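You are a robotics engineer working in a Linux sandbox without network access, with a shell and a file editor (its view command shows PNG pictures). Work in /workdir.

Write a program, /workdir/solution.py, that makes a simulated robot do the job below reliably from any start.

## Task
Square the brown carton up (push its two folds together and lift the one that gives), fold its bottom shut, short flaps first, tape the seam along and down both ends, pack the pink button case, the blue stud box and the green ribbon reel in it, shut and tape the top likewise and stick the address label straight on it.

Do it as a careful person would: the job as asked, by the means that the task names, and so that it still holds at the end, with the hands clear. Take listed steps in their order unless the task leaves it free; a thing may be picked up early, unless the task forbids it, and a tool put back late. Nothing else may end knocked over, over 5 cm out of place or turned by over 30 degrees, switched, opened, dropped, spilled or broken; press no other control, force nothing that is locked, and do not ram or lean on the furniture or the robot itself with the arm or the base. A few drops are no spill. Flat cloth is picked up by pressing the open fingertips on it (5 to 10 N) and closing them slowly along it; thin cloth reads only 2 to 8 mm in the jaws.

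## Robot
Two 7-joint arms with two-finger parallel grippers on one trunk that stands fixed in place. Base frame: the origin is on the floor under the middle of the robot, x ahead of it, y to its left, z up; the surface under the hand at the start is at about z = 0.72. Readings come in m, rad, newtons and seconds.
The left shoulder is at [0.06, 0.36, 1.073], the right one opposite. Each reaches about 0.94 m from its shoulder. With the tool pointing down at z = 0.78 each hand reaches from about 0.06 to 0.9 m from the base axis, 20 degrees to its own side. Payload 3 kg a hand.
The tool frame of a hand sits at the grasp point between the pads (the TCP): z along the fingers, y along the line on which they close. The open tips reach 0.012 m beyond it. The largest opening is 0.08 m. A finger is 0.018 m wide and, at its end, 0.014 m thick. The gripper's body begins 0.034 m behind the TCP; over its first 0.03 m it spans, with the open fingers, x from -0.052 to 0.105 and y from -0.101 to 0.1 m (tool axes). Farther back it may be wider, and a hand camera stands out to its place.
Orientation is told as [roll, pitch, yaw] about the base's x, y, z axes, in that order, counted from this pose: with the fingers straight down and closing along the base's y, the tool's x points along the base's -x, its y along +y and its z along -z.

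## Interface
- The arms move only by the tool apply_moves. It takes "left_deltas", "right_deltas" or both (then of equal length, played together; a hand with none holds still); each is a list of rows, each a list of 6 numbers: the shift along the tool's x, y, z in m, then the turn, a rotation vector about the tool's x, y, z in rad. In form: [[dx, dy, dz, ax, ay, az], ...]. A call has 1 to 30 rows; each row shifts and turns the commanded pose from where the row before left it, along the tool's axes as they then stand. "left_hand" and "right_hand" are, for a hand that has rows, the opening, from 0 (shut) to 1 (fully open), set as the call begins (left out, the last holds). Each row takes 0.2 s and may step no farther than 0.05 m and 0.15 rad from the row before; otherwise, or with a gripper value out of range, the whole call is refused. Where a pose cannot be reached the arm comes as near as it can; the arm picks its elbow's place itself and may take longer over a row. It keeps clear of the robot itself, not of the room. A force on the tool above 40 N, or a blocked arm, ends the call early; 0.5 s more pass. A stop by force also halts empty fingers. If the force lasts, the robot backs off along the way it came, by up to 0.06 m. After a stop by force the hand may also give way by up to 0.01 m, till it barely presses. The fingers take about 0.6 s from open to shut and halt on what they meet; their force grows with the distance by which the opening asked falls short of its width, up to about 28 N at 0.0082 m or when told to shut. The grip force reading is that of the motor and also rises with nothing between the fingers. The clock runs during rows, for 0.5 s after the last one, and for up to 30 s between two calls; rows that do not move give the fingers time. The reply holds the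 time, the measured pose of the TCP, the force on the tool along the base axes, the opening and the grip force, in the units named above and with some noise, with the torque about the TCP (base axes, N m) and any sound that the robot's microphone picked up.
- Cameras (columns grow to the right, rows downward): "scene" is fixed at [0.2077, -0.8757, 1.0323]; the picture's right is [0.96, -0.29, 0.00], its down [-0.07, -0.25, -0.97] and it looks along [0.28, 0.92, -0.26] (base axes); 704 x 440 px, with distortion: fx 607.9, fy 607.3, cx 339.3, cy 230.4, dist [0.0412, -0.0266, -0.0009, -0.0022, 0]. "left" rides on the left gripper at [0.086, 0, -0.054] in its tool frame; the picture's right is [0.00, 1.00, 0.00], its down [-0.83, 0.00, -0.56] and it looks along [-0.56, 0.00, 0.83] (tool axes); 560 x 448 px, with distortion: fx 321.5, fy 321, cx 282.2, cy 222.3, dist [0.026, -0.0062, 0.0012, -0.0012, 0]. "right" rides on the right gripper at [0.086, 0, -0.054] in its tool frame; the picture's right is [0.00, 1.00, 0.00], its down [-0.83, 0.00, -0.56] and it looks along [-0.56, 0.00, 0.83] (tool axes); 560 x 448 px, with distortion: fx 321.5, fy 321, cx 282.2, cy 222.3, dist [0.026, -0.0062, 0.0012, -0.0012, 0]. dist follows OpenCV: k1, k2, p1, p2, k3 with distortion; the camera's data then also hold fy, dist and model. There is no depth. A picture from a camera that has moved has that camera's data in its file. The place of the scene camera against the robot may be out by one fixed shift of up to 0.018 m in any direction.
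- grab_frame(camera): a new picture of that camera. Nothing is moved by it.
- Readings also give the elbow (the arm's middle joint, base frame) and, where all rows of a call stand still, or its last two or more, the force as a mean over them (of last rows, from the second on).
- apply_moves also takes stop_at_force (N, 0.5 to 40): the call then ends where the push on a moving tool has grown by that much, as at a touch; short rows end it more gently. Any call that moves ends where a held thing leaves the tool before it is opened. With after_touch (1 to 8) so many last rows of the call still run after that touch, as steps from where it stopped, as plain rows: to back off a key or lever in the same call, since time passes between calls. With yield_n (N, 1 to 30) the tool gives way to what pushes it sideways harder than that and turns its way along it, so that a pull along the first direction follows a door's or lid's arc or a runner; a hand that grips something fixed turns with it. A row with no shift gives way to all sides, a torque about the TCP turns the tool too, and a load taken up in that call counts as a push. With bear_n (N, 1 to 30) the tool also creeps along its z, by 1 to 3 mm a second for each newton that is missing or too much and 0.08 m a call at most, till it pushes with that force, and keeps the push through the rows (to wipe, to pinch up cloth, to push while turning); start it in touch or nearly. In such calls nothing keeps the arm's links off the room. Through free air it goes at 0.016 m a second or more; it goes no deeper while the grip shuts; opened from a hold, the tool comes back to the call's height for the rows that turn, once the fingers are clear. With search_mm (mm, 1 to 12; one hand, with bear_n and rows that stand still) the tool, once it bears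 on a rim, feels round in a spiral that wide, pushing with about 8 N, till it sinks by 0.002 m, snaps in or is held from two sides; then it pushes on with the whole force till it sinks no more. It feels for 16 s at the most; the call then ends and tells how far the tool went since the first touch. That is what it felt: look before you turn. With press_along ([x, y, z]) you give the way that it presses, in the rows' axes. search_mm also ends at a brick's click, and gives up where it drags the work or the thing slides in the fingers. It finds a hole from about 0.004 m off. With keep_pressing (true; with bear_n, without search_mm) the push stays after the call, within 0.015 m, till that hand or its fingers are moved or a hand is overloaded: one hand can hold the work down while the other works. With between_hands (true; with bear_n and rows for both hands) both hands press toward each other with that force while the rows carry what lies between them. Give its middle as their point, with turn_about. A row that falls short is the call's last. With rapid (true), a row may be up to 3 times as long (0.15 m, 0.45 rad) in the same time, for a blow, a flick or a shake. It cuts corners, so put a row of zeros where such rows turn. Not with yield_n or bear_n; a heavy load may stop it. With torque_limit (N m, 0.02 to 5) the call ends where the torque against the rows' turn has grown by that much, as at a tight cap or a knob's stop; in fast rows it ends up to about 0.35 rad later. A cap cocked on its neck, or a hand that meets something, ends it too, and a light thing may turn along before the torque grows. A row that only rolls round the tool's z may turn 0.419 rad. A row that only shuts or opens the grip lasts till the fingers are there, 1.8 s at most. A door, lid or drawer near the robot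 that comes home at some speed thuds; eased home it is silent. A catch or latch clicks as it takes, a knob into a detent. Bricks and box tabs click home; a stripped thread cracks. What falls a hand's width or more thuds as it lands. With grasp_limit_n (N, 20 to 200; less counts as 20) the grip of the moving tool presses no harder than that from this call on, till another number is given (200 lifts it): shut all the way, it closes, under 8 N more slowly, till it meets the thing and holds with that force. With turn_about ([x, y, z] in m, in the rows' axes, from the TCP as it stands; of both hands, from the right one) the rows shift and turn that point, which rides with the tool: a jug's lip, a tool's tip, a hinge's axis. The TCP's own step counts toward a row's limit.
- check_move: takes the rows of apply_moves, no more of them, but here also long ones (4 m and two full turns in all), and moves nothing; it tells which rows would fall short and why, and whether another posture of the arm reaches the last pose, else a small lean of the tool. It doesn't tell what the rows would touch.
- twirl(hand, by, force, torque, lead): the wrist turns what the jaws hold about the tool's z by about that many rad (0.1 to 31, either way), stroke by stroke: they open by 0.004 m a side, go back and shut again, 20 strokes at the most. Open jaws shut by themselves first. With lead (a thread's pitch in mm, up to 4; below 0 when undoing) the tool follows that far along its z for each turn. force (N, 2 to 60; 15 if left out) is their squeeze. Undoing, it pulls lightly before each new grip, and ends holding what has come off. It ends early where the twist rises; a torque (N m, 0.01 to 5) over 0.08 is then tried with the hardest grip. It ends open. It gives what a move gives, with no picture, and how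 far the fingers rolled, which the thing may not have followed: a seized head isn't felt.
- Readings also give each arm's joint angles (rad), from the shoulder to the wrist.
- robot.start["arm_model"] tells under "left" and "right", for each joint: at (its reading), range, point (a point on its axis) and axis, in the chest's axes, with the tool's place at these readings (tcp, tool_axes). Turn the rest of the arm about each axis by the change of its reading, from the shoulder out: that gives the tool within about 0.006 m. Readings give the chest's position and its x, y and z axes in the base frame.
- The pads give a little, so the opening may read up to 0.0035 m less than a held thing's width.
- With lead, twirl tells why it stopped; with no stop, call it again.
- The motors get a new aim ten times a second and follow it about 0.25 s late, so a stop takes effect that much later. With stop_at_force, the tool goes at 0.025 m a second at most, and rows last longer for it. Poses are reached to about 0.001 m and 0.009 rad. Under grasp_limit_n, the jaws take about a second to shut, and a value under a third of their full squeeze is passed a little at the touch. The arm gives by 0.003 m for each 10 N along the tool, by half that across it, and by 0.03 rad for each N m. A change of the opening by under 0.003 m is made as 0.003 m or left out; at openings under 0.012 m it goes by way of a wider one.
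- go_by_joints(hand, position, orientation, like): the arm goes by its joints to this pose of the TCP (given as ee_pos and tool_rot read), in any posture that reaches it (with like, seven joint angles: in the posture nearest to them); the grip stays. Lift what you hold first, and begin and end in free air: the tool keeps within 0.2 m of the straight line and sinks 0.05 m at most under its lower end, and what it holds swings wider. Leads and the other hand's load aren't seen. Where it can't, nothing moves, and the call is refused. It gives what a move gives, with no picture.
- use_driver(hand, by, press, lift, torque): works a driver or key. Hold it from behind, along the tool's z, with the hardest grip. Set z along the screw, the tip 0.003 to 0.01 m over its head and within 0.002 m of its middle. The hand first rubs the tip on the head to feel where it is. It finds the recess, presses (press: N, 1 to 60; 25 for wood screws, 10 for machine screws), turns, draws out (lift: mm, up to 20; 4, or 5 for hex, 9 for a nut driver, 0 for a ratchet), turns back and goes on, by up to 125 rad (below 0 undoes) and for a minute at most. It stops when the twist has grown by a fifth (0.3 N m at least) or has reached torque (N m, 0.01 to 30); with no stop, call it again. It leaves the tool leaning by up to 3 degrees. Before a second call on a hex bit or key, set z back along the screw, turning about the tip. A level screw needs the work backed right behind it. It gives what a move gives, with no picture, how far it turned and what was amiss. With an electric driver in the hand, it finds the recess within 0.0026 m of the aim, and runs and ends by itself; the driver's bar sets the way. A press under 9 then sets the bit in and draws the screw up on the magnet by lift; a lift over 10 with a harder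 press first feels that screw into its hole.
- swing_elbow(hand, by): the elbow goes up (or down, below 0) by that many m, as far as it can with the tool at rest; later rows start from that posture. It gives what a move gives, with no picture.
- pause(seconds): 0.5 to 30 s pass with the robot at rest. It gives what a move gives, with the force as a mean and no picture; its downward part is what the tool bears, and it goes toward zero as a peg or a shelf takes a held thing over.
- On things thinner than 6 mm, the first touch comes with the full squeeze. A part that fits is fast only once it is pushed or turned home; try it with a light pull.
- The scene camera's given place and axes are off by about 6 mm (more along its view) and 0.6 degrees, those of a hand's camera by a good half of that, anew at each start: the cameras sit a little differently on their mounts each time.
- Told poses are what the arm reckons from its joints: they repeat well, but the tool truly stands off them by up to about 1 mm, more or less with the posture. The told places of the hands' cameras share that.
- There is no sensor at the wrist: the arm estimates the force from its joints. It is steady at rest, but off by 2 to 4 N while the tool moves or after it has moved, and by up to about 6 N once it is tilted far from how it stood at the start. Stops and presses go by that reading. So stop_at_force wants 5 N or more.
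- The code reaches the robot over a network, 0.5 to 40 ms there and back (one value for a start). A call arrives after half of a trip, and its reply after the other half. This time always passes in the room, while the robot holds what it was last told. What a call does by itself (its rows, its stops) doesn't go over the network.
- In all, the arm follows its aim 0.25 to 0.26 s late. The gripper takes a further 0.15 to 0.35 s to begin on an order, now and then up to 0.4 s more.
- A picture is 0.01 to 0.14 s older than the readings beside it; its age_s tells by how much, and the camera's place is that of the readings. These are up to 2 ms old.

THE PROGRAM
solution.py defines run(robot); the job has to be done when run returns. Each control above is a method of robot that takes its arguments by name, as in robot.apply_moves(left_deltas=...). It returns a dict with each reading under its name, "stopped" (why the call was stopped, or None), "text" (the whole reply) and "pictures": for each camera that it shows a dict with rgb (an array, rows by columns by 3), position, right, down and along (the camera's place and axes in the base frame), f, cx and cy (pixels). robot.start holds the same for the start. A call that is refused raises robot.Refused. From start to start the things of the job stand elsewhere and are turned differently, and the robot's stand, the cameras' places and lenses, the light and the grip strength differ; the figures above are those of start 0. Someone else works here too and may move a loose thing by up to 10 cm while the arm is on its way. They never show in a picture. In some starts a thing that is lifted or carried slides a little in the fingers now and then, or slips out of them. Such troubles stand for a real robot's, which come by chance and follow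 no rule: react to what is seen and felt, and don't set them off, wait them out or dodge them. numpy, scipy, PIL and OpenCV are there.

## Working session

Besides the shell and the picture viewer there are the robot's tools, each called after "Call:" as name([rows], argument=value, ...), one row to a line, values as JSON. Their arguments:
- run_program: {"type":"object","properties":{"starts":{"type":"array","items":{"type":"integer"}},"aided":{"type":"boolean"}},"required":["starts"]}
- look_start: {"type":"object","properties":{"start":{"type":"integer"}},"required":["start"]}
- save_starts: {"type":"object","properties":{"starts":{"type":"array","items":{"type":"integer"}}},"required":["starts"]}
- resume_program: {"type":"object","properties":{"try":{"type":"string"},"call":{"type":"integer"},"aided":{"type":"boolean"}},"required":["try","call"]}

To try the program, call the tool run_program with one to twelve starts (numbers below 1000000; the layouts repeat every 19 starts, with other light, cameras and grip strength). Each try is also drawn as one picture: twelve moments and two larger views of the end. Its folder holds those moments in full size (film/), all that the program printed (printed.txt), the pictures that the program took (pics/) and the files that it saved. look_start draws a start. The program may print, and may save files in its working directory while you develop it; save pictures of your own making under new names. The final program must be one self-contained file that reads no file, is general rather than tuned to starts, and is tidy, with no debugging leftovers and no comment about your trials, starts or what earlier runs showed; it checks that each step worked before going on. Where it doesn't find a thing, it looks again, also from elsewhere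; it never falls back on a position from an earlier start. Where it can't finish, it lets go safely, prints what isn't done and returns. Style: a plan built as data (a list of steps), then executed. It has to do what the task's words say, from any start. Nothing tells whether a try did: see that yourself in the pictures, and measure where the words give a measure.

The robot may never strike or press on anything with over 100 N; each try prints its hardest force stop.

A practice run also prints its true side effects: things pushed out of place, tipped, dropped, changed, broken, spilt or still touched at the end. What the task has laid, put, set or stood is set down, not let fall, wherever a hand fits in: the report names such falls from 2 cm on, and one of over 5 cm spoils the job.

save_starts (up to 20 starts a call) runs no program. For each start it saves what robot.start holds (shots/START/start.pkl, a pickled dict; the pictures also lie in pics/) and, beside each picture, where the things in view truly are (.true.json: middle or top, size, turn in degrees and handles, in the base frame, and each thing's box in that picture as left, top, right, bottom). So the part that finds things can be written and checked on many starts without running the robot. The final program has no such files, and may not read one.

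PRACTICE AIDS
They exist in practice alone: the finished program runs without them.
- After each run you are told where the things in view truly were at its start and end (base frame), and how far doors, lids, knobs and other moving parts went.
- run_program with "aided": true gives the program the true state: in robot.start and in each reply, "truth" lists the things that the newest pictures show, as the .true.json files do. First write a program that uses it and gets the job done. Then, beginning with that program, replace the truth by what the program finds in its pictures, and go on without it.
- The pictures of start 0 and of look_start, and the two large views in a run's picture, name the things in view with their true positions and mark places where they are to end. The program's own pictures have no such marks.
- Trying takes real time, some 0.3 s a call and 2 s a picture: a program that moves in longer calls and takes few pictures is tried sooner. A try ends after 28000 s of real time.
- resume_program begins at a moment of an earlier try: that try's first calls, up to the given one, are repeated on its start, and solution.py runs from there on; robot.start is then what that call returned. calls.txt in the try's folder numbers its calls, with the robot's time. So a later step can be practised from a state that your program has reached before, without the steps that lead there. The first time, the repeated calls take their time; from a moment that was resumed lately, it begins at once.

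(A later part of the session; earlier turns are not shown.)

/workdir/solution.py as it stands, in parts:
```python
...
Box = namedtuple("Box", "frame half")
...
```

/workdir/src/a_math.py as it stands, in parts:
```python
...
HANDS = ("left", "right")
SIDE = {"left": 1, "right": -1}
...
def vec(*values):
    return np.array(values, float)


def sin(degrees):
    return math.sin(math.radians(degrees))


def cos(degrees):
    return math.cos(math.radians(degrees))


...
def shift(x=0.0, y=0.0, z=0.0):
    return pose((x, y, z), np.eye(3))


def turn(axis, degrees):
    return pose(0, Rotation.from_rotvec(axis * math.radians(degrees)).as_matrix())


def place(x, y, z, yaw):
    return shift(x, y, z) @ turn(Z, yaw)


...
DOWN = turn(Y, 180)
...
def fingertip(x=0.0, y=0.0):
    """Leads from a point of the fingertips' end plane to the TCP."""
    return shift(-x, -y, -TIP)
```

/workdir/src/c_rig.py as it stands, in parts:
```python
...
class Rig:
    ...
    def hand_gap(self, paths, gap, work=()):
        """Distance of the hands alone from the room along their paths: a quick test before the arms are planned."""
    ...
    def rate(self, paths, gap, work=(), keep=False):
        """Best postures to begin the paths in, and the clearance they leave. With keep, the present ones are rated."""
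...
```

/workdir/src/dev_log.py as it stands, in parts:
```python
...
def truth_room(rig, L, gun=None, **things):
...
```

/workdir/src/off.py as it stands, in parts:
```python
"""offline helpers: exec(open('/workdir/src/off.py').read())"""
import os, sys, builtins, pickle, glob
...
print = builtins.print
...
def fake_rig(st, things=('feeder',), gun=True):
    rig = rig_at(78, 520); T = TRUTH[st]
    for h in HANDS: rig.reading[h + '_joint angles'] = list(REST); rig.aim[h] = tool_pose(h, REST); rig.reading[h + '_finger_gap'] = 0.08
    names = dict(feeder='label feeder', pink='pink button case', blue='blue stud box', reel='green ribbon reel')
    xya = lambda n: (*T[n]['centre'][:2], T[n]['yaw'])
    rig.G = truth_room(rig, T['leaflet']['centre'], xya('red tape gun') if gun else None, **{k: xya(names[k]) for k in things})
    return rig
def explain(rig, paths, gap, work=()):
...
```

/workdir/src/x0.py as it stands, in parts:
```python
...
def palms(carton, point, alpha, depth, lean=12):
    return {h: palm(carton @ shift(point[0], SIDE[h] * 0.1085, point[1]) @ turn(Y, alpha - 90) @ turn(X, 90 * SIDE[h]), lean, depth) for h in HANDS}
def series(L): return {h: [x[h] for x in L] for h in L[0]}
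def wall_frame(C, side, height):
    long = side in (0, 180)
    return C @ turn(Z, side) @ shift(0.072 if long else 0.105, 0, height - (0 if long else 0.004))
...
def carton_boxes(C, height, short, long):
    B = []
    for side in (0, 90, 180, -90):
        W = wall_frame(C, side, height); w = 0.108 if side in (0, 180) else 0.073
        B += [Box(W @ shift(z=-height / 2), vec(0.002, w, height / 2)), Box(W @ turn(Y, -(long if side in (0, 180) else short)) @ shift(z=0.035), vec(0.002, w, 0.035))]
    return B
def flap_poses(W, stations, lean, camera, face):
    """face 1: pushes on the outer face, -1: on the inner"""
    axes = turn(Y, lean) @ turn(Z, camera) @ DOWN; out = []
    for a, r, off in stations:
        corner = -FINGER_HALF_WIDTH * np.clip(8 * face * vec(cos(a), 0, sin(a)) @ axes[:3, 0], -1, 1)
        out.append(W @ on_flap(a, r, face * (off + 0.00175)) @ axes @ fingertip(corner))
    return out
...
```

```bash
cd /workdir/src; cat > /tmp/t.py <<'E'
exec(open('/workdir/src/off.py').read())
def best(rig,opts,gap,work=('carton',)):
    r=[(rig.rate(p,gap,work)[0],c,p) for c,p in opts if rig.hand_gap(p,gap,work)>-0.002]
    if not r: return 'hands: %.3f'%max(rig.hand_gap(p,gap,work) for c,p in opts)
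    r.sort(key=lambda t:-t[0]); return '%d/%d ok; %s %s'%(sum(t[0]>0.015 for t in r),len(opts),r[0][1],explain(rig,r[0][2],gap,work))
for Lx,Ly,cx,cy,yaw in ((0.743,-0.11,0.40,-0.13,-36),(0.743,-0.31,0.40,-0.25,-45),(0.843,-0.21,0.48,-0.18,-45)):
    rig=fake_rig(8,(),False); truth_room(rig,(Lx,Ly),(Lx-0.29,Ly-0.27,8),feeder=(Lx-0.15,Ly+0.31,-90)); C=place(cx,cy,0.72,yaw); print(Lx,Ly,cx,cy,yaw)
    rig.obstacles['carton']=[Box(C@shift(z=0.085),vec(.074,.1085,.085))]
    for sgn in (1,-1):
        at=lambda ph,lift,dy: C@turn(Z,dy*ph/90)@shift(z=lift+0.0845*abs(cos(ph))+0.0735*abs(sin(ph)))@turn(Y,sgn*ph)
        opts=[]
        for lean in (12,30,45,55):
          for a0 in (-20,-45,-70):
            for dy in (0,30):
              pt=(-0.04*sgn,0.05); P=lambda ph,lift,d: palms(at(ph,lift,dy),pt,a0*sgn,d,lean)
              L=[P(0,.08,-.03),P(0,0,-.02),P(0,0,.005)]+[P(ph,.012,.005) for ph in range(0,91,15)]+[P(90,0,.005),P(90,0,-.02),P(90,.1,-.03)]
              opts.append(((lean,a0,dy),series(L)))
        print('  tip',sgn,best(rig,opts,0.02))
    for height in (0.167,0.099):
        rig.obstacles['carton']=carton_boxes(C,height,0,0)
        opts=[]
        for cams in ((0,0),(0,180),(180,0),(180,180)):
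            def S(h,u,w): 
                c=cams[HANDS.index(h)]; return wall_frame(C, 90 * SIDE[h], height) @ shift(-u, 0, w) @ turn(Z, -90 * SIDE[h]+c) @ DOWN @ fingertip(0, -0.055 * SIDE[h]*cos(c))
            opts.append((cams,{h:[S(h,*p) for p in ((-.03,.12),(-.025,.05),(0,.05),(.035,.01),(.03,-.03),(.04,.04),(.02,.12))] for h in HANDS}))
        print('  tuck',height,best(rig,opts,0.08))
        rig.obstacles['carton']=carton_boxes(C,height,90,0 if height>0.1 else -60)
        st=([(0,.13,.02),(0,.05,.015)] if height>0.1 else [(-36, 0.125, 0.0), (-62, 0.075, 0.022), (-62, 0.055, 0.014),(-60,.05,0),(-30,.05,0)])+[(a,.05,0) for a in (0,30,60,90,50)]+[(20,.1,.01)]
        opts=[((lean,pair,cams),{h:flap_poses(wall_frame(C,s,height),st,lean,c,1) for h,s,c in zip(HANDS,pair,cams)}) for lean in (30,40,50) for pair in ((180,0),(0,180)) for cams in ((0,0),(0,180),(180,0),(180,180))]
        print('  bend',height,best(rig,opts,0.048))
    rig.obstacles['carton']=carton_boxes(C,0.099,0,0)
    st=[(0,.14,.005),(0,.055,.025)]+[(a,.052,0) for a in (0,-30,-60,-90)]+[(-60,.06,.005),(-20,.14,.01)]
    opts=[((lean,pair,cams),{h:flap_poses(wall_frame(C,s,0.099),st,lean,c,-1) for h,s,c in zip(HANDS,pair,cams)}) for lean in (25,35,45) for pair in ((180,0),(0,180)) for cams in ((0,0),(0,180),(180,0),(180,180))]
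    print('  spread',best(rig,opts,0.048))
    rig.obstacles['carton']=carton_boxes(C,0.099,0,-60)
    for h in HANDS:
      for e in (1,-1):
        g=lambda z: C@shift(0,e*0.02,z)@turn(Z,90*e)@DOWN@fingertip()
        print('  pack',h,e,explain(rig,{h:[g(.25),g(.055)]},0.05,('carton',)))
    for h,sgn in (('left',1),('right',1),('left',-1),('right',-1)):
      opts=[]
      for dy in (0,30):
        at=lambda ph,lift: C@turn(Z,dy*(1-ph/90)+90*(1-sgn))@shift(z=lift+0.0845*abs(sin(ph))+0.0735*abs(cos(ph)))@turn(Y,ph-90)
        for az in (-30,0,30):
          for cam in (90,-90):
            g=lambda c,back=0: c@shift(0.0717,0,0.0845-0.012)@turn(X,az)@DOWN@turn(Z,cam)@shift(z=-back)
            opts.append(((dy,az,cam),{h:[g(at(0,.03),.06),g(at(0,0))]+[g(at(ph,.02)) for ph in range(0,91,15)]+[g(at(90,0)),g(at(90,0),.06)]}))
      rig.obstacles['carton']=[Box(C@shift(z=0.07),vec(.074,.1085,.07))]
      print('  pinch',h,sgn,best(rig,opts,0.03))
E
time OMP_NUM_THREADS=1 python3 /tmp/t.py | cut -c1-170
```

```text
0.743 -0.11 0.4 -0.13 -36
  tip 1 0/24 ok; (12, -20, 0) unreachable
  tip -1 0/24 ok; (12, -20, 0) unreachable
  tuck 0.167 0/4 ok; (0, 0) unreachable
  bend 0.167 3/24 ok; (50, (180, 0), (180, 0)) 15 r:carton b32 @64%; 15 l:carton b32 @64%; 26 l:stand b30 @0%
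  tuck 0.099 0/4 ok; (0, 0) unreachable
  bend 0.099 0/24 ok; (40, (180, 0), (180, 180)) 7 l:stand b30 @22%; 23 arms @66%; 38 r:carton b32 @66%
  spread 7/24 ok; (35, (180, 0), (180, 180)) 54 l:stand b30 @53%; 63 arms @26%; 71 r:carton b32 @26%
  pack left 1 6 l:carton b34 @88%; 15 l:stand b16 @88%; 100 l:table b38 @88%
  pack left -1 6 l:carton b34 @88%; 98 l:stand b16 @88%; 100 l:table b38 @88%
  pack right 1 43 r:carton b32 @88%; 100 r:table b35 @88%; 138 r:own @88%
  pack right -1 43 r:carton b32 @88%; 92 r:own @55%; 100 r:table b41 @88%
  pinch left 1 0/12 ok; (30, 30, 90) 17 l:stand b28 @14%; 23 l:carton b32 @19%; 41 l:table b35 @19%
  pinch right 1 2/12 ok; (0, -30, 90) 41 r:stand b27 @0%; 41 r:table b35 @19%; 66 r:carton b32 @19%
  pinch left -1 0/12 ok; (30, 30, -90) -48 l:leaflet b30 @0%; 23 l:carton b32 @19%; 41 l:table b41 @19%
  pinch right -1 0/12 ok; (0, 0, 90) 3 r:leaflet b30 @9%; 41 r:table b35 @19%; 56 r:gun b30 @19%
0.743 -0.31 0.4 -0.25 -45
  tip 1 0/24 ok; (12, -20, 0) unreachable
  tip -1 0/24 ok; (12, -20, 30) unreachable
  tuck 0.167 0/4 ok; (0, 0) unreachable
  bend 0.167 3/24 ok; (50, (180, 0), (0, 180)) 15 r:carton b32 @64%; 15 l:carton b32 @64%; 28 arms @64%
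  tuck 0.099 0/4 ok; (0, 0) unreachable
  bend 0.099 3/24 ok; (40, (180, 0), (180, 180)) 23 arms @66%; 38 r:carton b32 @66%; 38 l:carton b32 @66%
  spread 5/24 ok; (35, (180, 0), (180, 180)) 63 arms @26%; 71 r:carton b32 @26%; 71 l:carton b32 @26%
  pack left 1 6 l:carton b34 @88%; 8 l:stand b16 @88%; 100 l:table b35 @88%
  pack left -1 6 l:carton b34 @88%; 41 l:stand b16 @88%; 100 l:table b35 @88%
  pack right 1 43 r:carton b32 @88%; 76 r:own @55%; 100 r:table b35 @88%
  pack right -1 43 r:own @55%; 43 r:carton b32 @88%; 100 r:table b41 @88%
  pinch left 1 0/12 ok; (30, 0, 90) -31 l:stand b28 @0%; 41 l:table b35 @19%; 51 l:carton b33 @19%
  pinch right 1 2/12 ok; (0, -30, -90) 41 r:table b41 @19%; 55 r:stand b13 @0%; 66 r:carton b32 @19%
  pinch left -1 0/12 ok; (0, -30, 90) unreachable
  pinch right -1 1/12 ok; (0, 0, 90) 21 r:leaflet b30 @0%; 41 r:table b35 @19%; 44 r:stand b21 @95%
0.843 -0.21 0.48 -0.18 -45
  tip 1 0/24 ok; (12, -20, 0) unreachable
  tip -1 0/24 ok; (12, -20, 0) unreachable
  tuck 0.167 0/4 ok; (0, 180) 3 r:carton b32 @56%; 3 l:carton b32 @56%; 27 r:own @25%
  bend 0.167 3/24 ok; (50, (180, 0), (0, 180)) 15 r:carton b32 @64%; 15 l:carton b32 @64%; 28 arms @64%
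  tuck 0.099 0/4 ok; (0, 0) unreachable
  bend 0.099 3/24 ok; (40, (180, 0), (180, 180)) 23 arms @66%; 38 r:carton b32 @66%; 38 l:carton b32 @66%
  spread 7/24 ok; (45, (180, 0), (180, 180)) 59 r:gun b54 @53%; 68 r:carton b32 @26%; 68 l:carton b32 @26%
  pack left 1 6 l:carton b34 @88%; 71 l:stand b16 @77%; 100 l:table b35 @88%
  pack left -1 6 l:carton b34 @88%; 71 l:stand b16 @88%; 100 l:table b35 @88%
  pack right 1 43 r:carton b32 @88%; 100 r:table b35 @88%; 133 r:stand b6 @88%
  pack right -1 43 r:carton b32 @88%; 100 r:table b41 @88%; 138 r:own @55%
  pinch left 1 0/12 ok; (0, 30, 90) -3 l:stand b30 @0%; 41 l:table b35 @19%; 49 l:carton b34 @19%
  pinch right 1 4/12 ok; (0, -30, 90) 41 r:table b35 @19%; 66 r:carton b32 @19%; 130 r:stand b6 @42%
  pinch left -1 0/12 ok; (0, -30, 90) unreachable
  pinch right -1 1/12 ok; (0, -30, 90) 26 r:gun b34 @9%; 32 r:stand b18 @85%; 41 r:table b35 @19%
real	0m22.272s
user	0m21.700s
sys	0m0.123s
```

```bash
cd /workdir; ls; ls src dev; wc -l src/*.py; cat src/mk.sh; cat src/lg.sh
```

```text
__pycache__
dev
pics
runs
shots
solution.py
src
start0
dev:
arm.py
cam.py
e1.py
e10.py
e11.py
e12.py
e13.py
e14.py
e15.py
e16.py
e17.py
e18.py
e19.py
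e2.py
e20.py
e21.py
e3.py
e4.py
e5.py
e6.py
e7.py
e8.py
e9.py
ik.py
k1.py
k2.py
k3.py
k4.py
k5.py
k6.py
kin.py
last.sh
lay.py
lib0.py
lib1.py
mont.py

src:
a_math.py
b_arm.py
c_rig.py
d_see.py
dev_log.py
lg.sh
mk.sh
off.py
t1.py
truth19.pkl
x0.py
x1.py
x10.py
x11.py
x12.py
x13.py
x14.py
x15.py
x16.py
x17.py
x2.py
x3.py
x4.py
x5.py
x6.py
x7.py
x8.py
x9.py
   87 src/a_math.py
  149 src/b_arm.py
  244 src/c_rig.py
   12 src/d_see.py
   68 src/dev_log.py
   38 src/off.py
    7 src/t1.py
   56 src/x0.py
   34 src/x1.py
   15 src/x10.py
   19 src/x11.py
   12 src/x12.py
   12 src/x13.py
   19 src/x14.py
   34 src/x15.py
   26 src/x16.py
   22 src/x17.py
   31 src/x2.py
   31 src/x3.py
   22 src/x4.py
   28 src/x5.py
   31 src/x6.py
   30 src/x7.py
    7 src/x8.py
   19 src/x9.py
 1053 total
cd /workdir/src; cat a_math.py b_arm.py c_rig.py d_see.py dev_log.py "$@" > ../solution.py; python3 -m py_compile ../solution.py
cd /workdir; cat $(bash dev/last.sh)/log.txt
```

```bash
cd /workdir/src; cat a_math.py b_arm.py
```

```text
import itertools
import math
from collections import namedtuple

import cv2
import numpy as np
from scipy.optimize import least_squares
from scipy.spatial.transform import Rotation

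# ---------------------------------------------------------------- poses (4 x 4, metres and degrees)

X, Y, Z = np.eye(3)
HANDS = ("left", "right")
SIDE = {"left": 1, "right": -1}
OTHER = {"left": "right", "right": "left"}


def vec(*values):
    return np.array(values, float)


def sin(degrees):
    return math.sin(math.radians(degrees))


def cos(degrees):
    return math.cos(math.radians(degrees))


def pose(position, axes):
    result = np.eye(4)
    result[:3, :3], result[:3, 3] = axes, position
    return result


def shift(x=0.0, y=0.0, z=0.0):
    return pose((x, y, z), np.eye(3))


def turn(axis, degrees):
    return pose(0, Rotation.from_rotvec(axis * math.radians(degrees)).as_matrix())


def place(x, y, z, yaw):
    return shift(x, y, z) @ turn(Z, yaw)


def yaw_of(frame):
    return math.degrees(math.atan2(frame[1, 0], frame[0, 0]))


def carry(frame, points):
    return np.asarray(points, float) @ frame[:3, :3].T + frame[:3, 3]


def difference(start, end):
    """Shift and rotation vector that lead from one pose to another, in the first one's axes."""
    step = np.linalg.inv(start) @ end
    return np.r_[step[:3, 3], Rotation.from_matrix(step[:3, :3]).as_rotvec()]


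def subdivide(starts, paths, step, angle):
    """Cuts the paths of one or both hands into equally many small steps."""
    result = {hand: [] for hand in paths}
    last = dict(starts)
    for index in range(max(len(path) for path in paths.values())):
        goals = {hand: path[min(index, len(path) - 1)] for hand, path in paths.items()}
        deltas = {hand: difference(last[hand], goals[hand]) for hand in paths}
        count = max(max(np.linalg.norm(d[:3]) / step, np.linalg.norm(d[3:]) / angle) for d in deltas.values())
        count = max(1, math.ceil(count - 1e-6))
        for hand, delta in deltas.items():
            for part in np.arange(1, count + 1) / count:
                result[hand].append(last[hand] @ pose(delta[:3] * part, Rotation.from_rotvec(delta[3:] * part).as_matrix()))
        last = goals
    return result


DOWN = turn(Y, 180)
TIP = 0.012
FINGER_HALF_WIDTH = 0.009
FINGER_THICKNESS = 0.015
FULL_GAP = 0.08


def fingertip(x=0.0, y=0.0):
    """Leads from a point of the fingertips' end plane to the TCP."""
    return shift(-x, -y, -TIP)


# ---------------------------------------------------------------- model of the arms

LINKS = [(0, 0, 0), (0, 0, -1), (0, 0.316, 1), (0.0825, 0, 1), (-0.0825, 0.384, -1), (0, 0, 1), (0.088, 0, 1)]
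FLANGE_TO_TCP = 0.207
JOINT_LOW = vec(-2.862, -1.728, -2.862, 0.105, -2.862, -0.576, -3.648)
JOINT_HIGH = vec(2.862, 1.728, 2.862, 3.037, 2.862, 3.124, 2.077)
LINK_BALLS = [np.array(balls) for balls in (
    [(0, -.07, 0, .06), (0, -.02, 0, .06), (0, 0, -.12, .06), (0, 0, -.18, .062), (0, 0, -.26, .08)],
    [(0, 0, .02, .06), (0, 0, .07, .06), (0, -.07, .03, .055), (0, -.12, 0, .058), (0, -.17, 0, .058)],
    [(0, 0, -.06, .055), (0, 0, -.1, .058), (.04, .03, -.035, .055), (.0825, .06, 0, .053), (.0825, .02, 0, .053)],
    [(0, 0, .02, .053), (0, 0, .06, .053), (-.04, .035, .03, .055), (-.0825, .105, 0, .058), (-.0825, .06, 0, .055)],
    [(0, 0, -.22, .056), (0, .04, -.18, .05), (0, 0, -.17, .055), (0, .05, -.13, .052), (0, .065, -.09, .05),
     (0, .075, -.05, .05), (0, .045, 0, .05), (0, .08, 0, .052)],
    [(0, 0, 0, .05), (.045, .015, 0, .05), (.088, .05, 0, .056), (.088, -.01, 0, .05)],
    [(0, 0, .075, .046), (.035, .035, .082, .028), (.048, .048, .085, .022)])]
BASE_BALLS, UPPER_ARM_BALLS, FOREARM_BALLS, ARM_BALLS = 5, 15, 26, 35
HAND_BALLS = np.array(
    [(0, y, -.054, .021) for y in np.linspace(-.083, .083, 7)] + [(0, y, -.08, .03) for y in np.linspace(-.072, .072, 5)]
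    + [(-.037, y, z, .017) for y in (-.004, .004) for z in (-.06, -.075)]
    + [(x, y, z, .015) for x, z in ((.083, -.07), (.101, -.058)) for y in (-.01, .01)] + [(.055, 0, -.095, .016)])
NOTHING = np.zeros((0, 4))


def joint_signs(hand):
    mirror = -SIDE[hand]
    return vec(mirror, 1, mirror, -1, mirror, -1, mirror), vec(0, 0, 0, 0, 0, math.pi, mirror * math.pi / 4)


def shoulder(hand):
    return vec(0.06, 0.36 * SIDE[hand], 1.073)


def hand_mount(hand):
    return turn(Z, 180 + 45 * SIDE[hand])[:3, :3]


def link_step(index, angles):
    length, offset, twist = LINKS[index]
    tilt = np.array([[1, 0, 0], [0, 0, -twist], [0, twist, 0]]) if twist else np.eye(3)
    spin = np.zeros((len(angles), 3, 3))
    spin[:, 0, 0] = spin[:, 1, 1] = np.cos(angles)
    spin[:, 1, 0] = np.sin(angles)
    spin[:, 0, 1], spin[:, 2, 2] = -spin[:, 1, 0], 1
    return X * length + tilt[:, 2] * offset, tilt @ spin


def link_frames(hand, joints):
    """Origins and axes of the seven links and the tool, for rows of joint angles."""
    signs, zero = joint_signs(hand)
    angles = np.atleast_2d(joints) * signs + zero
    origin, axes, frames = shoulder(hand)[None], np.eye(3)[None], []
    for index in range(7):
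        offset, rotation = link_step(index, angles[:, index])
        origin, axes = origin + axes @ offset + np.zeros((len(angles), 1)), axes @ rotation
        frames.append((origin, axes))
    return frames + [(origin + axes[:, :, 2] * FLANGE_TO_TCP, axes @ hand_mount(hand))]


def tool_pose(hand, joints):
    origin, axes = link_frames(hand, joints)[-1]
    return pose(origin[0], axes[0])


def finger_balls(gap):
    return np.array([(0, side * (gap / 2 + y), z, radius) for side in (-1, 1)
                     for y, z, radius in ((.007, .003, .009), (.014, -.02, .013))])


def placed_balls(origins, axes, balls):
    result = np.empty((len(origins), len(balls), 4), np.float32)
    result[..., :3], result[..., 3] = origins[:, None] + balls[:, :3] @ axes.swapaxes(1, 2), balls[:, 3]
    return result


def arm_balls(hand, joints, extra=NOTHING):
    """Balls that enclose the arm, the hand and whatever extra rides with the tool."""
    groups = LINK_BALLS + [np.vstack([HAND_BALLS, extra])]
    return np.concatenate([placed_balls(*frame, balls) for frame, balls in zip(link_frames(hand, joints), groups)], 1)


def ball_gap(first, second):
    a, b = first[..., :3], second[..., :3]
    squares = (a * a).sum(-1)[..., None] + (b * b).sum(-1)[..., None, :] - 2 * a @ b.swapaxes(-1, -2)
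    return ((np.sqrt(np.abs(squares)) - second[..., None, :, 3]).min(-1) - first[..., 3]).min(-1)


def own_gap(balls):
    """How far the wrist, the hand and its load stay from their own arm."""
    gap = ball_gap(balls[..., ARM_BALLS:, :], balls[..., :UPPER_ARM_BALLS, :])
    gap = np.minimum(gap, ball_gap(balls[..., FOREARM_BALLS:ARM_BALLS, :], balls[..., :BASE_BALLS, :]))
    load = balls[..., ARM_BALLS + len(HAND_BALLS):, :]
    return np.minimum(gap, ball_gap(load, balls[..., :FOREARM_BALLS + 2, :])) if load.shape[-2] else gap


def joint_margin(joints):
    return np.minimum(joints - JOINT_LOW, JOINT_HIGH - joints).min(-1)


def postures(hand, target, margin=0.2, count=120):
    """All joint angles that reach a pose, sampled along the last joint."""
    signs, zero = joint_signs(hand)
    last = np.linspace(JOINT_LOW[6] + margin, JOINT_HIGH[6] - margin, count) * signs[6] + zero[6]
    offset, rotation = link_step(6, last)
    axes6 = target[:3, :3] @ hand_mount(hand).T @ rotation.transpose(0, 2, 1)
    back = shoulder(hand) - (target[:3, 3] - FLANGE_TO_TCP * target[:3, 2] - axes6 @ offset)
    upper, fore, knee = LINKS[2][1], LINKS[4][1], LINKS[3][0]
    a, b = math.hypot(upper, knee), math.hypot(fore, knee)
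    found = []
    with np.errstate(invalid="ignore"):
        elbow = np.arccos((a * a + b * b - (back ** 2).sum(1)) / (2 * a * b))
        elbow += math.atan2(upper, knee) + math.atan2(fore, knee) - 2 * math.pi
        across = np.sign(knee - knee * np.cos(elbow) - upper * np.sin(elbow))
        along = knee * np.sin(elbow) - upper * np.cos(elbow) - fore
        back6 = np.einsum("nji,nj->ni", axes6, back)
        rise = np.arcsin(along / np.hypot(back6[:, 0], back6[:, 1]))
        for bend in (rise, math.pi - rise):
            bend = (bend - np.arctan2(back6[:, 1], back6[:, 0]) + 1) % (2 * math.pi) - 1
            axes5 = axes6 @ link_step(5, bend)[1].transpose(0, 2, 1)
            back5 = np.einsum("nji,nj->ni", axes5, back)
            twist = np.arctan2(-back5[:, 1] * across, back5[:, 0] * across)
            axes3 = axes5 @ link_step(4, twist)[1].transpose(0, 2, 1) @ link_step(3, elbow)[1].transpose(0, 2, 1)
            for s in (1, -1):
                found.append(np.stack([np.arctan2(s * axes3[:, 1, 2], s * axes3[:, 0, 2]), s * np.arccos(axes3[:, 2, 2]),
                                       np.arctan2(s * axes3[:, 2, 1], -s * axes3[:, 2, 0]), elbow, twist, bend, last], 1))
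    joints = (np.vstack(found) - zero) * signs
    return joints[joint_margin(joints) > margin]


def follow(hand, joints, path):
    """Joint angles along a path of small steps, by least joint motion as the arm does it; NaN once it is lost."""
    joints, signs, result = np.array(np.atleast_2d(joints), float), joint_signs(hand)[0], []
    lost = np.zeros(len(joints), bool)
    for target in path:
        for _ in range(2):
            frames = link_frames(hand, joints)
            tcp, axes = frames[-1]
            spins = np.stack([frame[1][:, :, 2] for frame in frames[:7]], 1) * signs[:, None]
            levers = tcp[:, None] - np.stack([frame[0] for frame in frames[:7]], 1)
            columns = np.concatenate([np.cross(spins, levers), spins], -1)
            error = np.c_[target[:3, 3] - tcp, np.cross(axes.transpose(0, 2, 1), target[:3, :3].T).sum(1) / 2]
            normal = columns.transpose(0, 2, 1) @ columns + 1e-5 * np.eye(6)
            change = (columns @ np.linalg.solve(normal, error[..., None]))[..., 0]
            lost |= np.abs(change).max(1) > 0.5
            joints = joints + np.clip(change, -0.5, 0.5)
        lost |= np.linalg.norm(error, axis=1) > 0.02
        result.append(np.where(lost[:, None], np.nan, joints))
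    return np.stack(result, 1)
```

```bash
cd /workdir/src; cat c_rig.py d_see.py dev_log.py
```

```text
# ---------------------------------------------------------------- obstacles and motion

class Trouble(Exception):
    """A step did not go as it should."""


Box = namedtuple("Box", "frame half")
ROOMY = 0.04
TRAVEL_GAP = 0.028
ARMS_APART = 0.005
JOINT_WEIGHTS = vec(1, 1, 0.8, 0.8, 0.5, 0.4, 0.2)
REST = vec(-0.2, -0.6, 0, 2.45, 0, 1.29, -0.2)


def box_gap(balls, boxes):
    """Least distance of each set of balls from the boxes."""
    gap = np.full(balls.shape[:-2], 1.0)
    flat = balls.reshape(-1, 4)
    for frame, half in boxes if len(flat) else ():
        beyond = np.abs((flat[:, :3] - frame[:3, 3]) @ frame[:3, :3]).T - half[:, None]
        outside = np.maximum(beyond, 0)
        distance = np.sqrt((outside * outside).sum(0)) + np.minimum(beyond.max(0), 0) - flat[:, 3]
        gap = np.minimum(gap, distance.reshape(balls.shape[:-1]).min(-1))
    return gap


def merit(first, second, between=1.0):
    return min(first[0], second[0], between, ROOMY) + first[1] + second[1]


class Rig:
    """The robot, with what is known of the room around it."""

    def __init__(self, robot):
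        self.robot = robot
        self.reading = dict(robot.start)
        self.aim = {hand: self.measured(hand) for hand in HANDS}
        self.load = {hand: NOTHING for hand in HANDS}
        self.obstacles = {"stand": [Box(shift(-0.1, 0, 0.54), vec(0.27, 0.6, 0.2)), Box(shift(-0.03, 0, 0.95), vec(0.1, 0.1, 0.25))]}
        self.sounds = []
        self.random = np.random.default_rng(0)

    def call(self, control, **arguments):
        try:
            reply = getattr(self.robot, control)(**arguments)
        except self.robot.Refused as refusal:
            raise Trouble(f"the robot refused {control}: {refusal}") from refusal
        self.reading.update(reply)
        self.sounds += [sound.strip() for sound in str(reply.get("heard", "")).split(",") if sound]
        return reply

    def measured(self, hand):
        axes = Rotation.from_euler("xyz", self.reading[hand + "_tool_rot"]).as_matrix()
        return pose(self.reading[hand + "_ee_pos"], axes) @ DOWN

    def joints(self, hand):
        return vec(*self.reading[hand + "_joint angles"])

    def force(self, hand):
        return vec(*self.reading[hand + "_wrist_force"])

    def gap(self, hand):
        return self.reading[hand + "_finger_gap"]

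    def wait(self, seconds):
        self.call("pause", seconds=seconds)

    def move(self, paths, gap=None, step=0.035, angle=0.12, settle=0, **options):
        """Plays tool paths, {hand: [pose, ...]}; returns whether stop_at_force ended them."""
        steps = subdivide(self.aim, paths, step, angle)
        steps = {hand: poses + poses[-1:] * settle for hand, poses in steps.items()}
        for first in range(0, max(map(len, steps.values())), 30):
            for hand, poses in steps.items():
                part = [self.aim[hand]] + poses[first:first + 30]
                options[hand + "_deltas"] = [difference(a, b).tolist() for a, b in zip(part, part[1:])]
                if gap is not None:
                    options[hand + "_hand"] = gap / FULL_GAP
            reply = self.call("apply_moves", **options)
            if reply["stopped"] or "out of reach" in reply["text"]:
                self.aim = {hand: self.measured(hand) for hand in HANDS}
                if reply["stopped"] and "stop_at_force" in options:
                    return True
                raise Trouble(reply["stopped"] or "a pose was out of reach")
            self.aim.update({hand: poses[first:first + 30][-1] for hand, poses in steps.items()})
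        return False

    def set_gap(self, hands, gap, **options):
        self.move({hand: [self.aim[hand]] for hand in hands}, gap=gap, settle=4, **options)

    def boxes(self, without=()):
        return [box for name, boxes in self.obstacles.items() if name not in without for box in boxes]

    def balls(self, hand, joints=None, gap=None):
        fingers = finger_balls(self.gap(hand) if gap is None else gap)
        return arm_balls(hand, self.joints(hand) if joints is None else joints, np.vstack([fingers, self.load[hand]]))

    def tool_gap(self, balls, work=()):
        """Distance of a hand's balls from the room. At work, the hand may touch the work and its fingers the table."""
        body = len(HAND_BALLS)
        return np.minimum(box_gap(balls[..., :body, :], self.boxes(work)),
                          box_gap(balls[..., body:, :], self.boxes((*work, "table") if work else ())))

    def hand_gap(self, paths, gap, work=()):
        """Distance of the hands alone from the room along their paths: a quick test before the arms are planned."""
        least = 1.0
        for hand, path in paths.items():
            poses = np.array(subdivide({hand: path[0]}, {hand: path}, 0.02, 0.15)[hand])
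            balls = np.vstack([HAND_BALLS, finger_balls(gap), self.load[hand]])
            least = min(least, self.tool_gap(placed_balls(poses[:, :3, 3], poses[:, :3, :3], balls), work).min())
        return least

    def sweeps(self, hand, first, steps, gap, work):
        """Follows a path from each first posture; gives (clearance, ease, posture, balls on the way), the best first."""
        joints = follow(hand, first, steps)
        margin = joint_margin(joints).min(1)
        found = []
        for k in np.flatnonzero(margin > 0.03):
            balls = self.balls(hand, joints[k], gap)
            if not found:
                hand_room = self.tool_gap(balls[:, ARM_BALLS:], work).min()
            room = min(hand_room, box_gap(balls[:, BASE_BALLS:ARM_BALLS], self.boxes()).min(), own_gap(balls).min())
            ease = 0.03 * min(margin[k], 0.4) - 0.001 * np.abs(first[k] - self.joints(hand)).sum()
            found.append((room, ease, first[k], balls))
        return sorted(found, key=lambda sweep: -min(sweep[0], ROOMY) - sweep[1])

    def rate(self, paths, gap, work=(), keep=False):
        """Best postures to begin the paths in, and the clearance they leave. With keep, the present ones are rated."""
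        starts = {hand: self.aim[hand] if keep else path[0] for hand, path in paths.items()}
        steps = subdivide(starts, paths, 0.03, 0.14)
        sweeps = []
        for hand in paths:
            first = self.joints(hand)[None] if keep else postures(hand, starts[hand])
            first = first[::max(1, len(first) // 16)]
            sweeps.append(self.sweeps(hand, first, [starts[hand]] + steps[hand], gap, work) if len(first) else [])
            if not sweeps[-1]:
                return -1.0, None
        if len(paths) == 1:
            sweeps.append([(1.0, 0.0, None, self.balls(OTHER[hand]))])
        best = (-9, None, None)
        for a, b in sorted(itertools.product(*sweeps), key=lambda pair: -merit(*pair)):
            if merit(a, b) <= best[0]:
                break
            between = ball_gap(a[3][:, BASE_BALLS:], b[3][:, BASE_BALLS:]).min() - ARMS_APART
            if merit(a, b, between) > best[0]:
                best = (merit(a, b, between), min(a[0], b[0], between), dict(zip(paths, (a[2], b[2]))))
        return best[1:]

    def clearance(self, hand, joints, others):
        balls = self.balls(hand, joints)
        return np.minimum.reduce([box_gap(balls[:, BASE_BALLS:], self.boxes()), own_gap(balls), ball_gap(balls, others)])

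    def route(self, hand, goal, standing):
        """Joint angles to pass on a clear way to one arm's goal, or None: two random trees are grown till they meet."""
        start, others = standing[hand], self.balls(OTHER[hand], standing[OTHER[hand]])[0]
        ends = np.array([start, goal])
        end_room = self.clearance(hand, ends, others)
        if ball_gap(self.balls(hand, goal), others)[0] < TRAVEL_GAP:
            return None

        def advance(first, last):
            """The farthest clear point on a straight leg; near a tight end the way may be as tight as that end."""
            leg = np.linspace(first, last, int(np.abs(last - first).max() / 0.04) + 2)
            away = np.abs(leg[:, None] - ends).max(-1)
            needed = np.minimum(TRAVEL_GAP, (end_room - 0.002 + 0.04 * away).min(1))
            blocked = np.flatnonzero(self.clearance(hand, leg, others) < needed)
            return leg[max(blocked[0] - 2, 0)] if len(blocked) else last

        def reaches(first, last):
            return advance(first, last) is last

        def grow(tree, target):
            branch = min(tree, key=lambda nodes: np.linalg.norm((nodes[-1] - target) * JOINT_WEIGHTS))
            tree.append(branch + [advance(branch[-1], target)])
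            return tree[-1]

        if reaches(start, goal):
            return [goal]
        trees = [[start]], [[goal]]
        for attempt in range(400):
            around = (start, goal, REST, (start + goal) / 2)[self.random.integers(4)]
            sample = around + self.random.normal(size=7) * self.random.uniform(0.15, 0.8)
            own = grow(trees[attempt % 2], np.clip(sample, JOINT_LOW + 0.25, JOINT_HIGH - 0.25))
            other = grow(trees[1 - attempt % 2], own[-1])
            if other[-1] is own[-1]:
                way = own + other[-2::-1] if attempt % 2 == 0 else other + own[-2::-1]
                short = [0]
                while short[-1] < len(way) - 1:
                    short.append(next((k for k in range(len(way) - 1, short[-1] + 1, -1) if reaches(way[short[-1]], way[k])),
                                      short[-1] + 1))
                return [way[k] for k in short[1:]]
        return None

    def travel(self, hand, route):
        """Goes by the joints, in legs short enough to stay on the checked way; by rows where a leg is refused."""
        for end in route:
            legs = np.linspace(self.joints(hand), end, math.ceil(np.abs(end - self.joints(hand)).max()) + 1)[1:]
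            for joints in np.clip(legs, JOINT_LOW + 0.2, JOINT_HIGH - 0.2):
                target = tool_pose(hand, joints)
                try:
                    reply = self.call("go_by_joints", hand=hand, position=target[:3, 3].tolist(), like=joints.tolist(),
                                      orientation=Rotation.from_matrix((target @ DOWN)[:3, :3]).as_euler("xyz").tolist())
                except Trouble:
                    self.move({hand: [tool_pose(hand, between) for between in np.linspace(self.joints(hand), joints, 10)[1:]]})
                    continue
                if reply["stopped"]:
                    self.aim = {each: self.measured(each) for each in HANDS}
                    raise Trouble(reply["stopped"])
                self.aim[hand] = target

    def take_postures(self, goals):
        """Brings the arms to joint goals one after the other, in an order for which there is a way."""
        orders = [list(goals.items()), list(goals.items())[::-1]][:len(goals)]
        for order in orders + [[(hand, REST)] + order for order in orders for hand, _ in order[1:]]:
            standing, routes = {hand: self.joints(hand) for hand in HANDS}, []
            for hand, goal in order:
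                routes.append((hand, self.route(hand, goal, standing)))
                standing[hand] = goal
                if routes[-1][1] is None:
                    break
            else:
                for hand, route in routes:
                    self.travel(hand, route)
                return
        raise Trouble("the arms find no way to their places")

    def park(self, *hands):
        self.take_postures({hand: REST for hand in hands})

    def prepare(self, options, gap, work=(), least=0.0, tries=8):
        """Of (choice, paths) options, picks the roomiest, brings the hands to its first poses and returns the choice."""
        quick = [min(self.hand_gap(paths, gap, work), ROOMY / 2) for _, paths in options]
        best = (least, None, None)
        for index in np.argsort(-np.round(quick, 3), kind="stable")[:tries]:
            room, goals = self.rate(options[index][1], gap, work)
            if room > best[0]:
                best = (room, goals, options[index][0])
            if best[0] >= quick[index] - 0.002 and best[1]:
                break
        if best[1] is None:
            raise Trouble("there is no room for the hands")
        self.take_postures(best[1])
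        return best[2]


# ---------------------------------------------------------------- cameras

TABLE = 0.72
CAMERA_MOUNT = shift(0.0865, 0, -0.0535) @ turn(Y, -34.1) @ turn(Z, 90)


def viewpoint(target, distance, tilt, yaw):
    """Tool pose whose camera sees the target from that far, tilted from the vertical toward the yaw's direction."""
    camera = place(*target, yaw) @ turn(Y, -tilt) @ DOWN @ turn(Z, 90) @ shift(z=-distance)
    return camera @ np.linalg.inv(CAMERA_MOUNT)


# ======================= development harness
import pickle, glob, re, time, builtins
np.set_printoptions(precision=4, suppress=True, linewidth=160)
_LOG = open("log.txt", "w")
def print(*a):
    _LOG.write(" ".join(str(x) for x in a) + "\n"); _LOG.flush()
def fm(v, k=3): return ' '.join('%.*f' % (k, x) for x in np.ravel(v))
class Dev:
    n = 0; loud = False; truth = {}; reps = {}; aims = {}
_call, _move, _rate, _travel = Rig.call, Rig.move, Rig.rate, Rig.travel
def call(self, control, **a):
    Dev.aims[Dev.n] = dict(self.aim)
    try: rep = _call(self, control, **a)
    except Trouble as e: print('  REFUSED', Dev.n, e, a.get('hand'), a.get('like') and fm(a['like'], 2)); raise
    Dev.n += 1
    for t in rep.get('truth', []) or []: Dev.truth[t['name']] = t
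    Dev.reps[Dev.n] = {k: v for k, v in self.reading.items() if k not in ('pictures', 'arm_model', 'text')}
    Dev.reps[Dev.n]['control'] = control
    extra = [l for l in rep['text'].split('\n') if l and 'so far' not in l and not re.match(r'(t|left_|right_|chest|left joints|right joints|truth)[^:]*: [-\[\d]', l)]
    if rep.get('stopped') and 'stop_at_force' not in a: print('  STOP', Dev.n, rep['stopped'][:160])
    elif control != 'grab_frame' and [l for l in extra if not l.startswith(('stopped', 'taken')) and (Dev.loud or not l.startswith('heard'))]: print('  TEXT', Dev.n, [l[:150] for l in extra], rep.get('heard'))
    return rep
def move(self, paths, **k):
    r = _move(self, paths, **k)
    if Dev.loud:
        for h in paths:
            print(f"  [{Dev.n}] {h[0]} p={fm(self.measured(h)[:3,3])} e={fm((self.measured(h)-self.aim[h])[:3,3]*1000,1)} F={fm(self.force(h),1)} g={self.gap(h)}" + (f" q={fm(self.joints(h),2)}" if joint_margin(self.joints(h)) < 0.1 else ''))
    return r
def rate(self, paths, *a, **k):
    r = _rate(self, paths, *a, **k)
    if Dev.loud: print('  rate %.3f' % r[0], r[1] and {h[0]: fm(q, 2) for h, q in r[1].items()})
    return r
def travel(self, hand, route):
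    _travel(self, hand, route); d = np.abs(self.joints(hand) - route[-1]).max()
    if d > 0.15 or Dev.loud: print('  travel', Dev.n, hand, len(route), 'off %.2f' % d, 't=%.0f' % self.reading['t'])
Rig.call, Rig.move, Rig.rate, Rig.travel = call, move, rate, travel
def dump(rig):
    Dev.aims[Dev.n] = dict(rig.aim); pickle.dump(Dev.aims, open('aims.pkl', 'wb')); pickle.dump(Dev.reps, open('reps.pkl', 'wb'))
def restore(rig, run_no, n):
    d = glob.glob('/workdir/runs/%03d_*' % run_no)[0]; Dev.n = n
    try:
        Dev.aims = {k: v for k, v in pickle.load(open(d + '/aims.pkl', 'rb')).items() if k <= n}; rig.aim = dict(Dev.aims[n])
    except FileNotFoundError: pass
def show(rig, tag, *cams):
    Dev.truth = {}
    for c in cams or ('scene',): rig.call('grab_frame', camera=c)
    t = Dev.truth.get('brown carton', {})
    a = ' '.join('%s=%.0f' % (''.join(w[0] for w in n[13:].replace(' flap', '').split()), v['now']) for n, v in sorted(Dev.truth.items()) if n.startswith('brown') and 'now' in v)
    print('*', Dev.n, tag, a, t.get('centre'), t.get('yaw'), t.get('tilt'))
def guarded(f):
    def run(robot):
        rig = Rig(robot)
        try: f(rig)
        except Trouble as e: print('TROUBLE', Dev.n, e)
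        finally: dump(rig)
    return run
def truth_room(rig, L, gun=None, **things):
    rig.obstacles['table'] = [Box(shift(L[0] - 0.2, L[1] - 0.6, 0.62), vec(0.29, 1.01, 0.1))]
    rig.obstacles['leaflet'] = [Box(shift(L[0], L[1], 0.853) @ turn(Y, 36) @ shift(0.02), vec(0.022, 0.21, 0.165))]
    rig.obstacles['clutter'] = [Box(shift(L[0] + x, L[1] + y, 0.72), vec(0.022, 0.022, 0.11)) for x, y in ((-0.161, -0.408), (-0.241, -0.45), (-0.161, -0.493))]
    size = dict(pink=(.04, .026, .015), blue=(.0425, .025, .016), reel=(.028, .028, .014), feeder=(.06, .075, .0375))
    for n, (x, y, a) in things.items(): rig.obstacles[n] = [Box(place(x, y, 0.72 + size[n][2], a), vec(*size[n]))]
    if gun is not None:
        G = place(gun[0], gun[1], 0.749, gun[2]) @ shift(0.1415, -0.0505)
        rig.obstacles['gun'] = [Box(G @ shift(-0.106, 0.06) @ turn(Z, a), vec(0.05, 0.0225, 0.029)) for a in (0, 45, 90, 135)] + [Box(G @ shift(-0.03, 0.015), vec(0.045, 0.028, 0.029)), Box(G @ shift(-0.23, 0.033), vec(0.066, 0.012, 0.016))]
        return G
```

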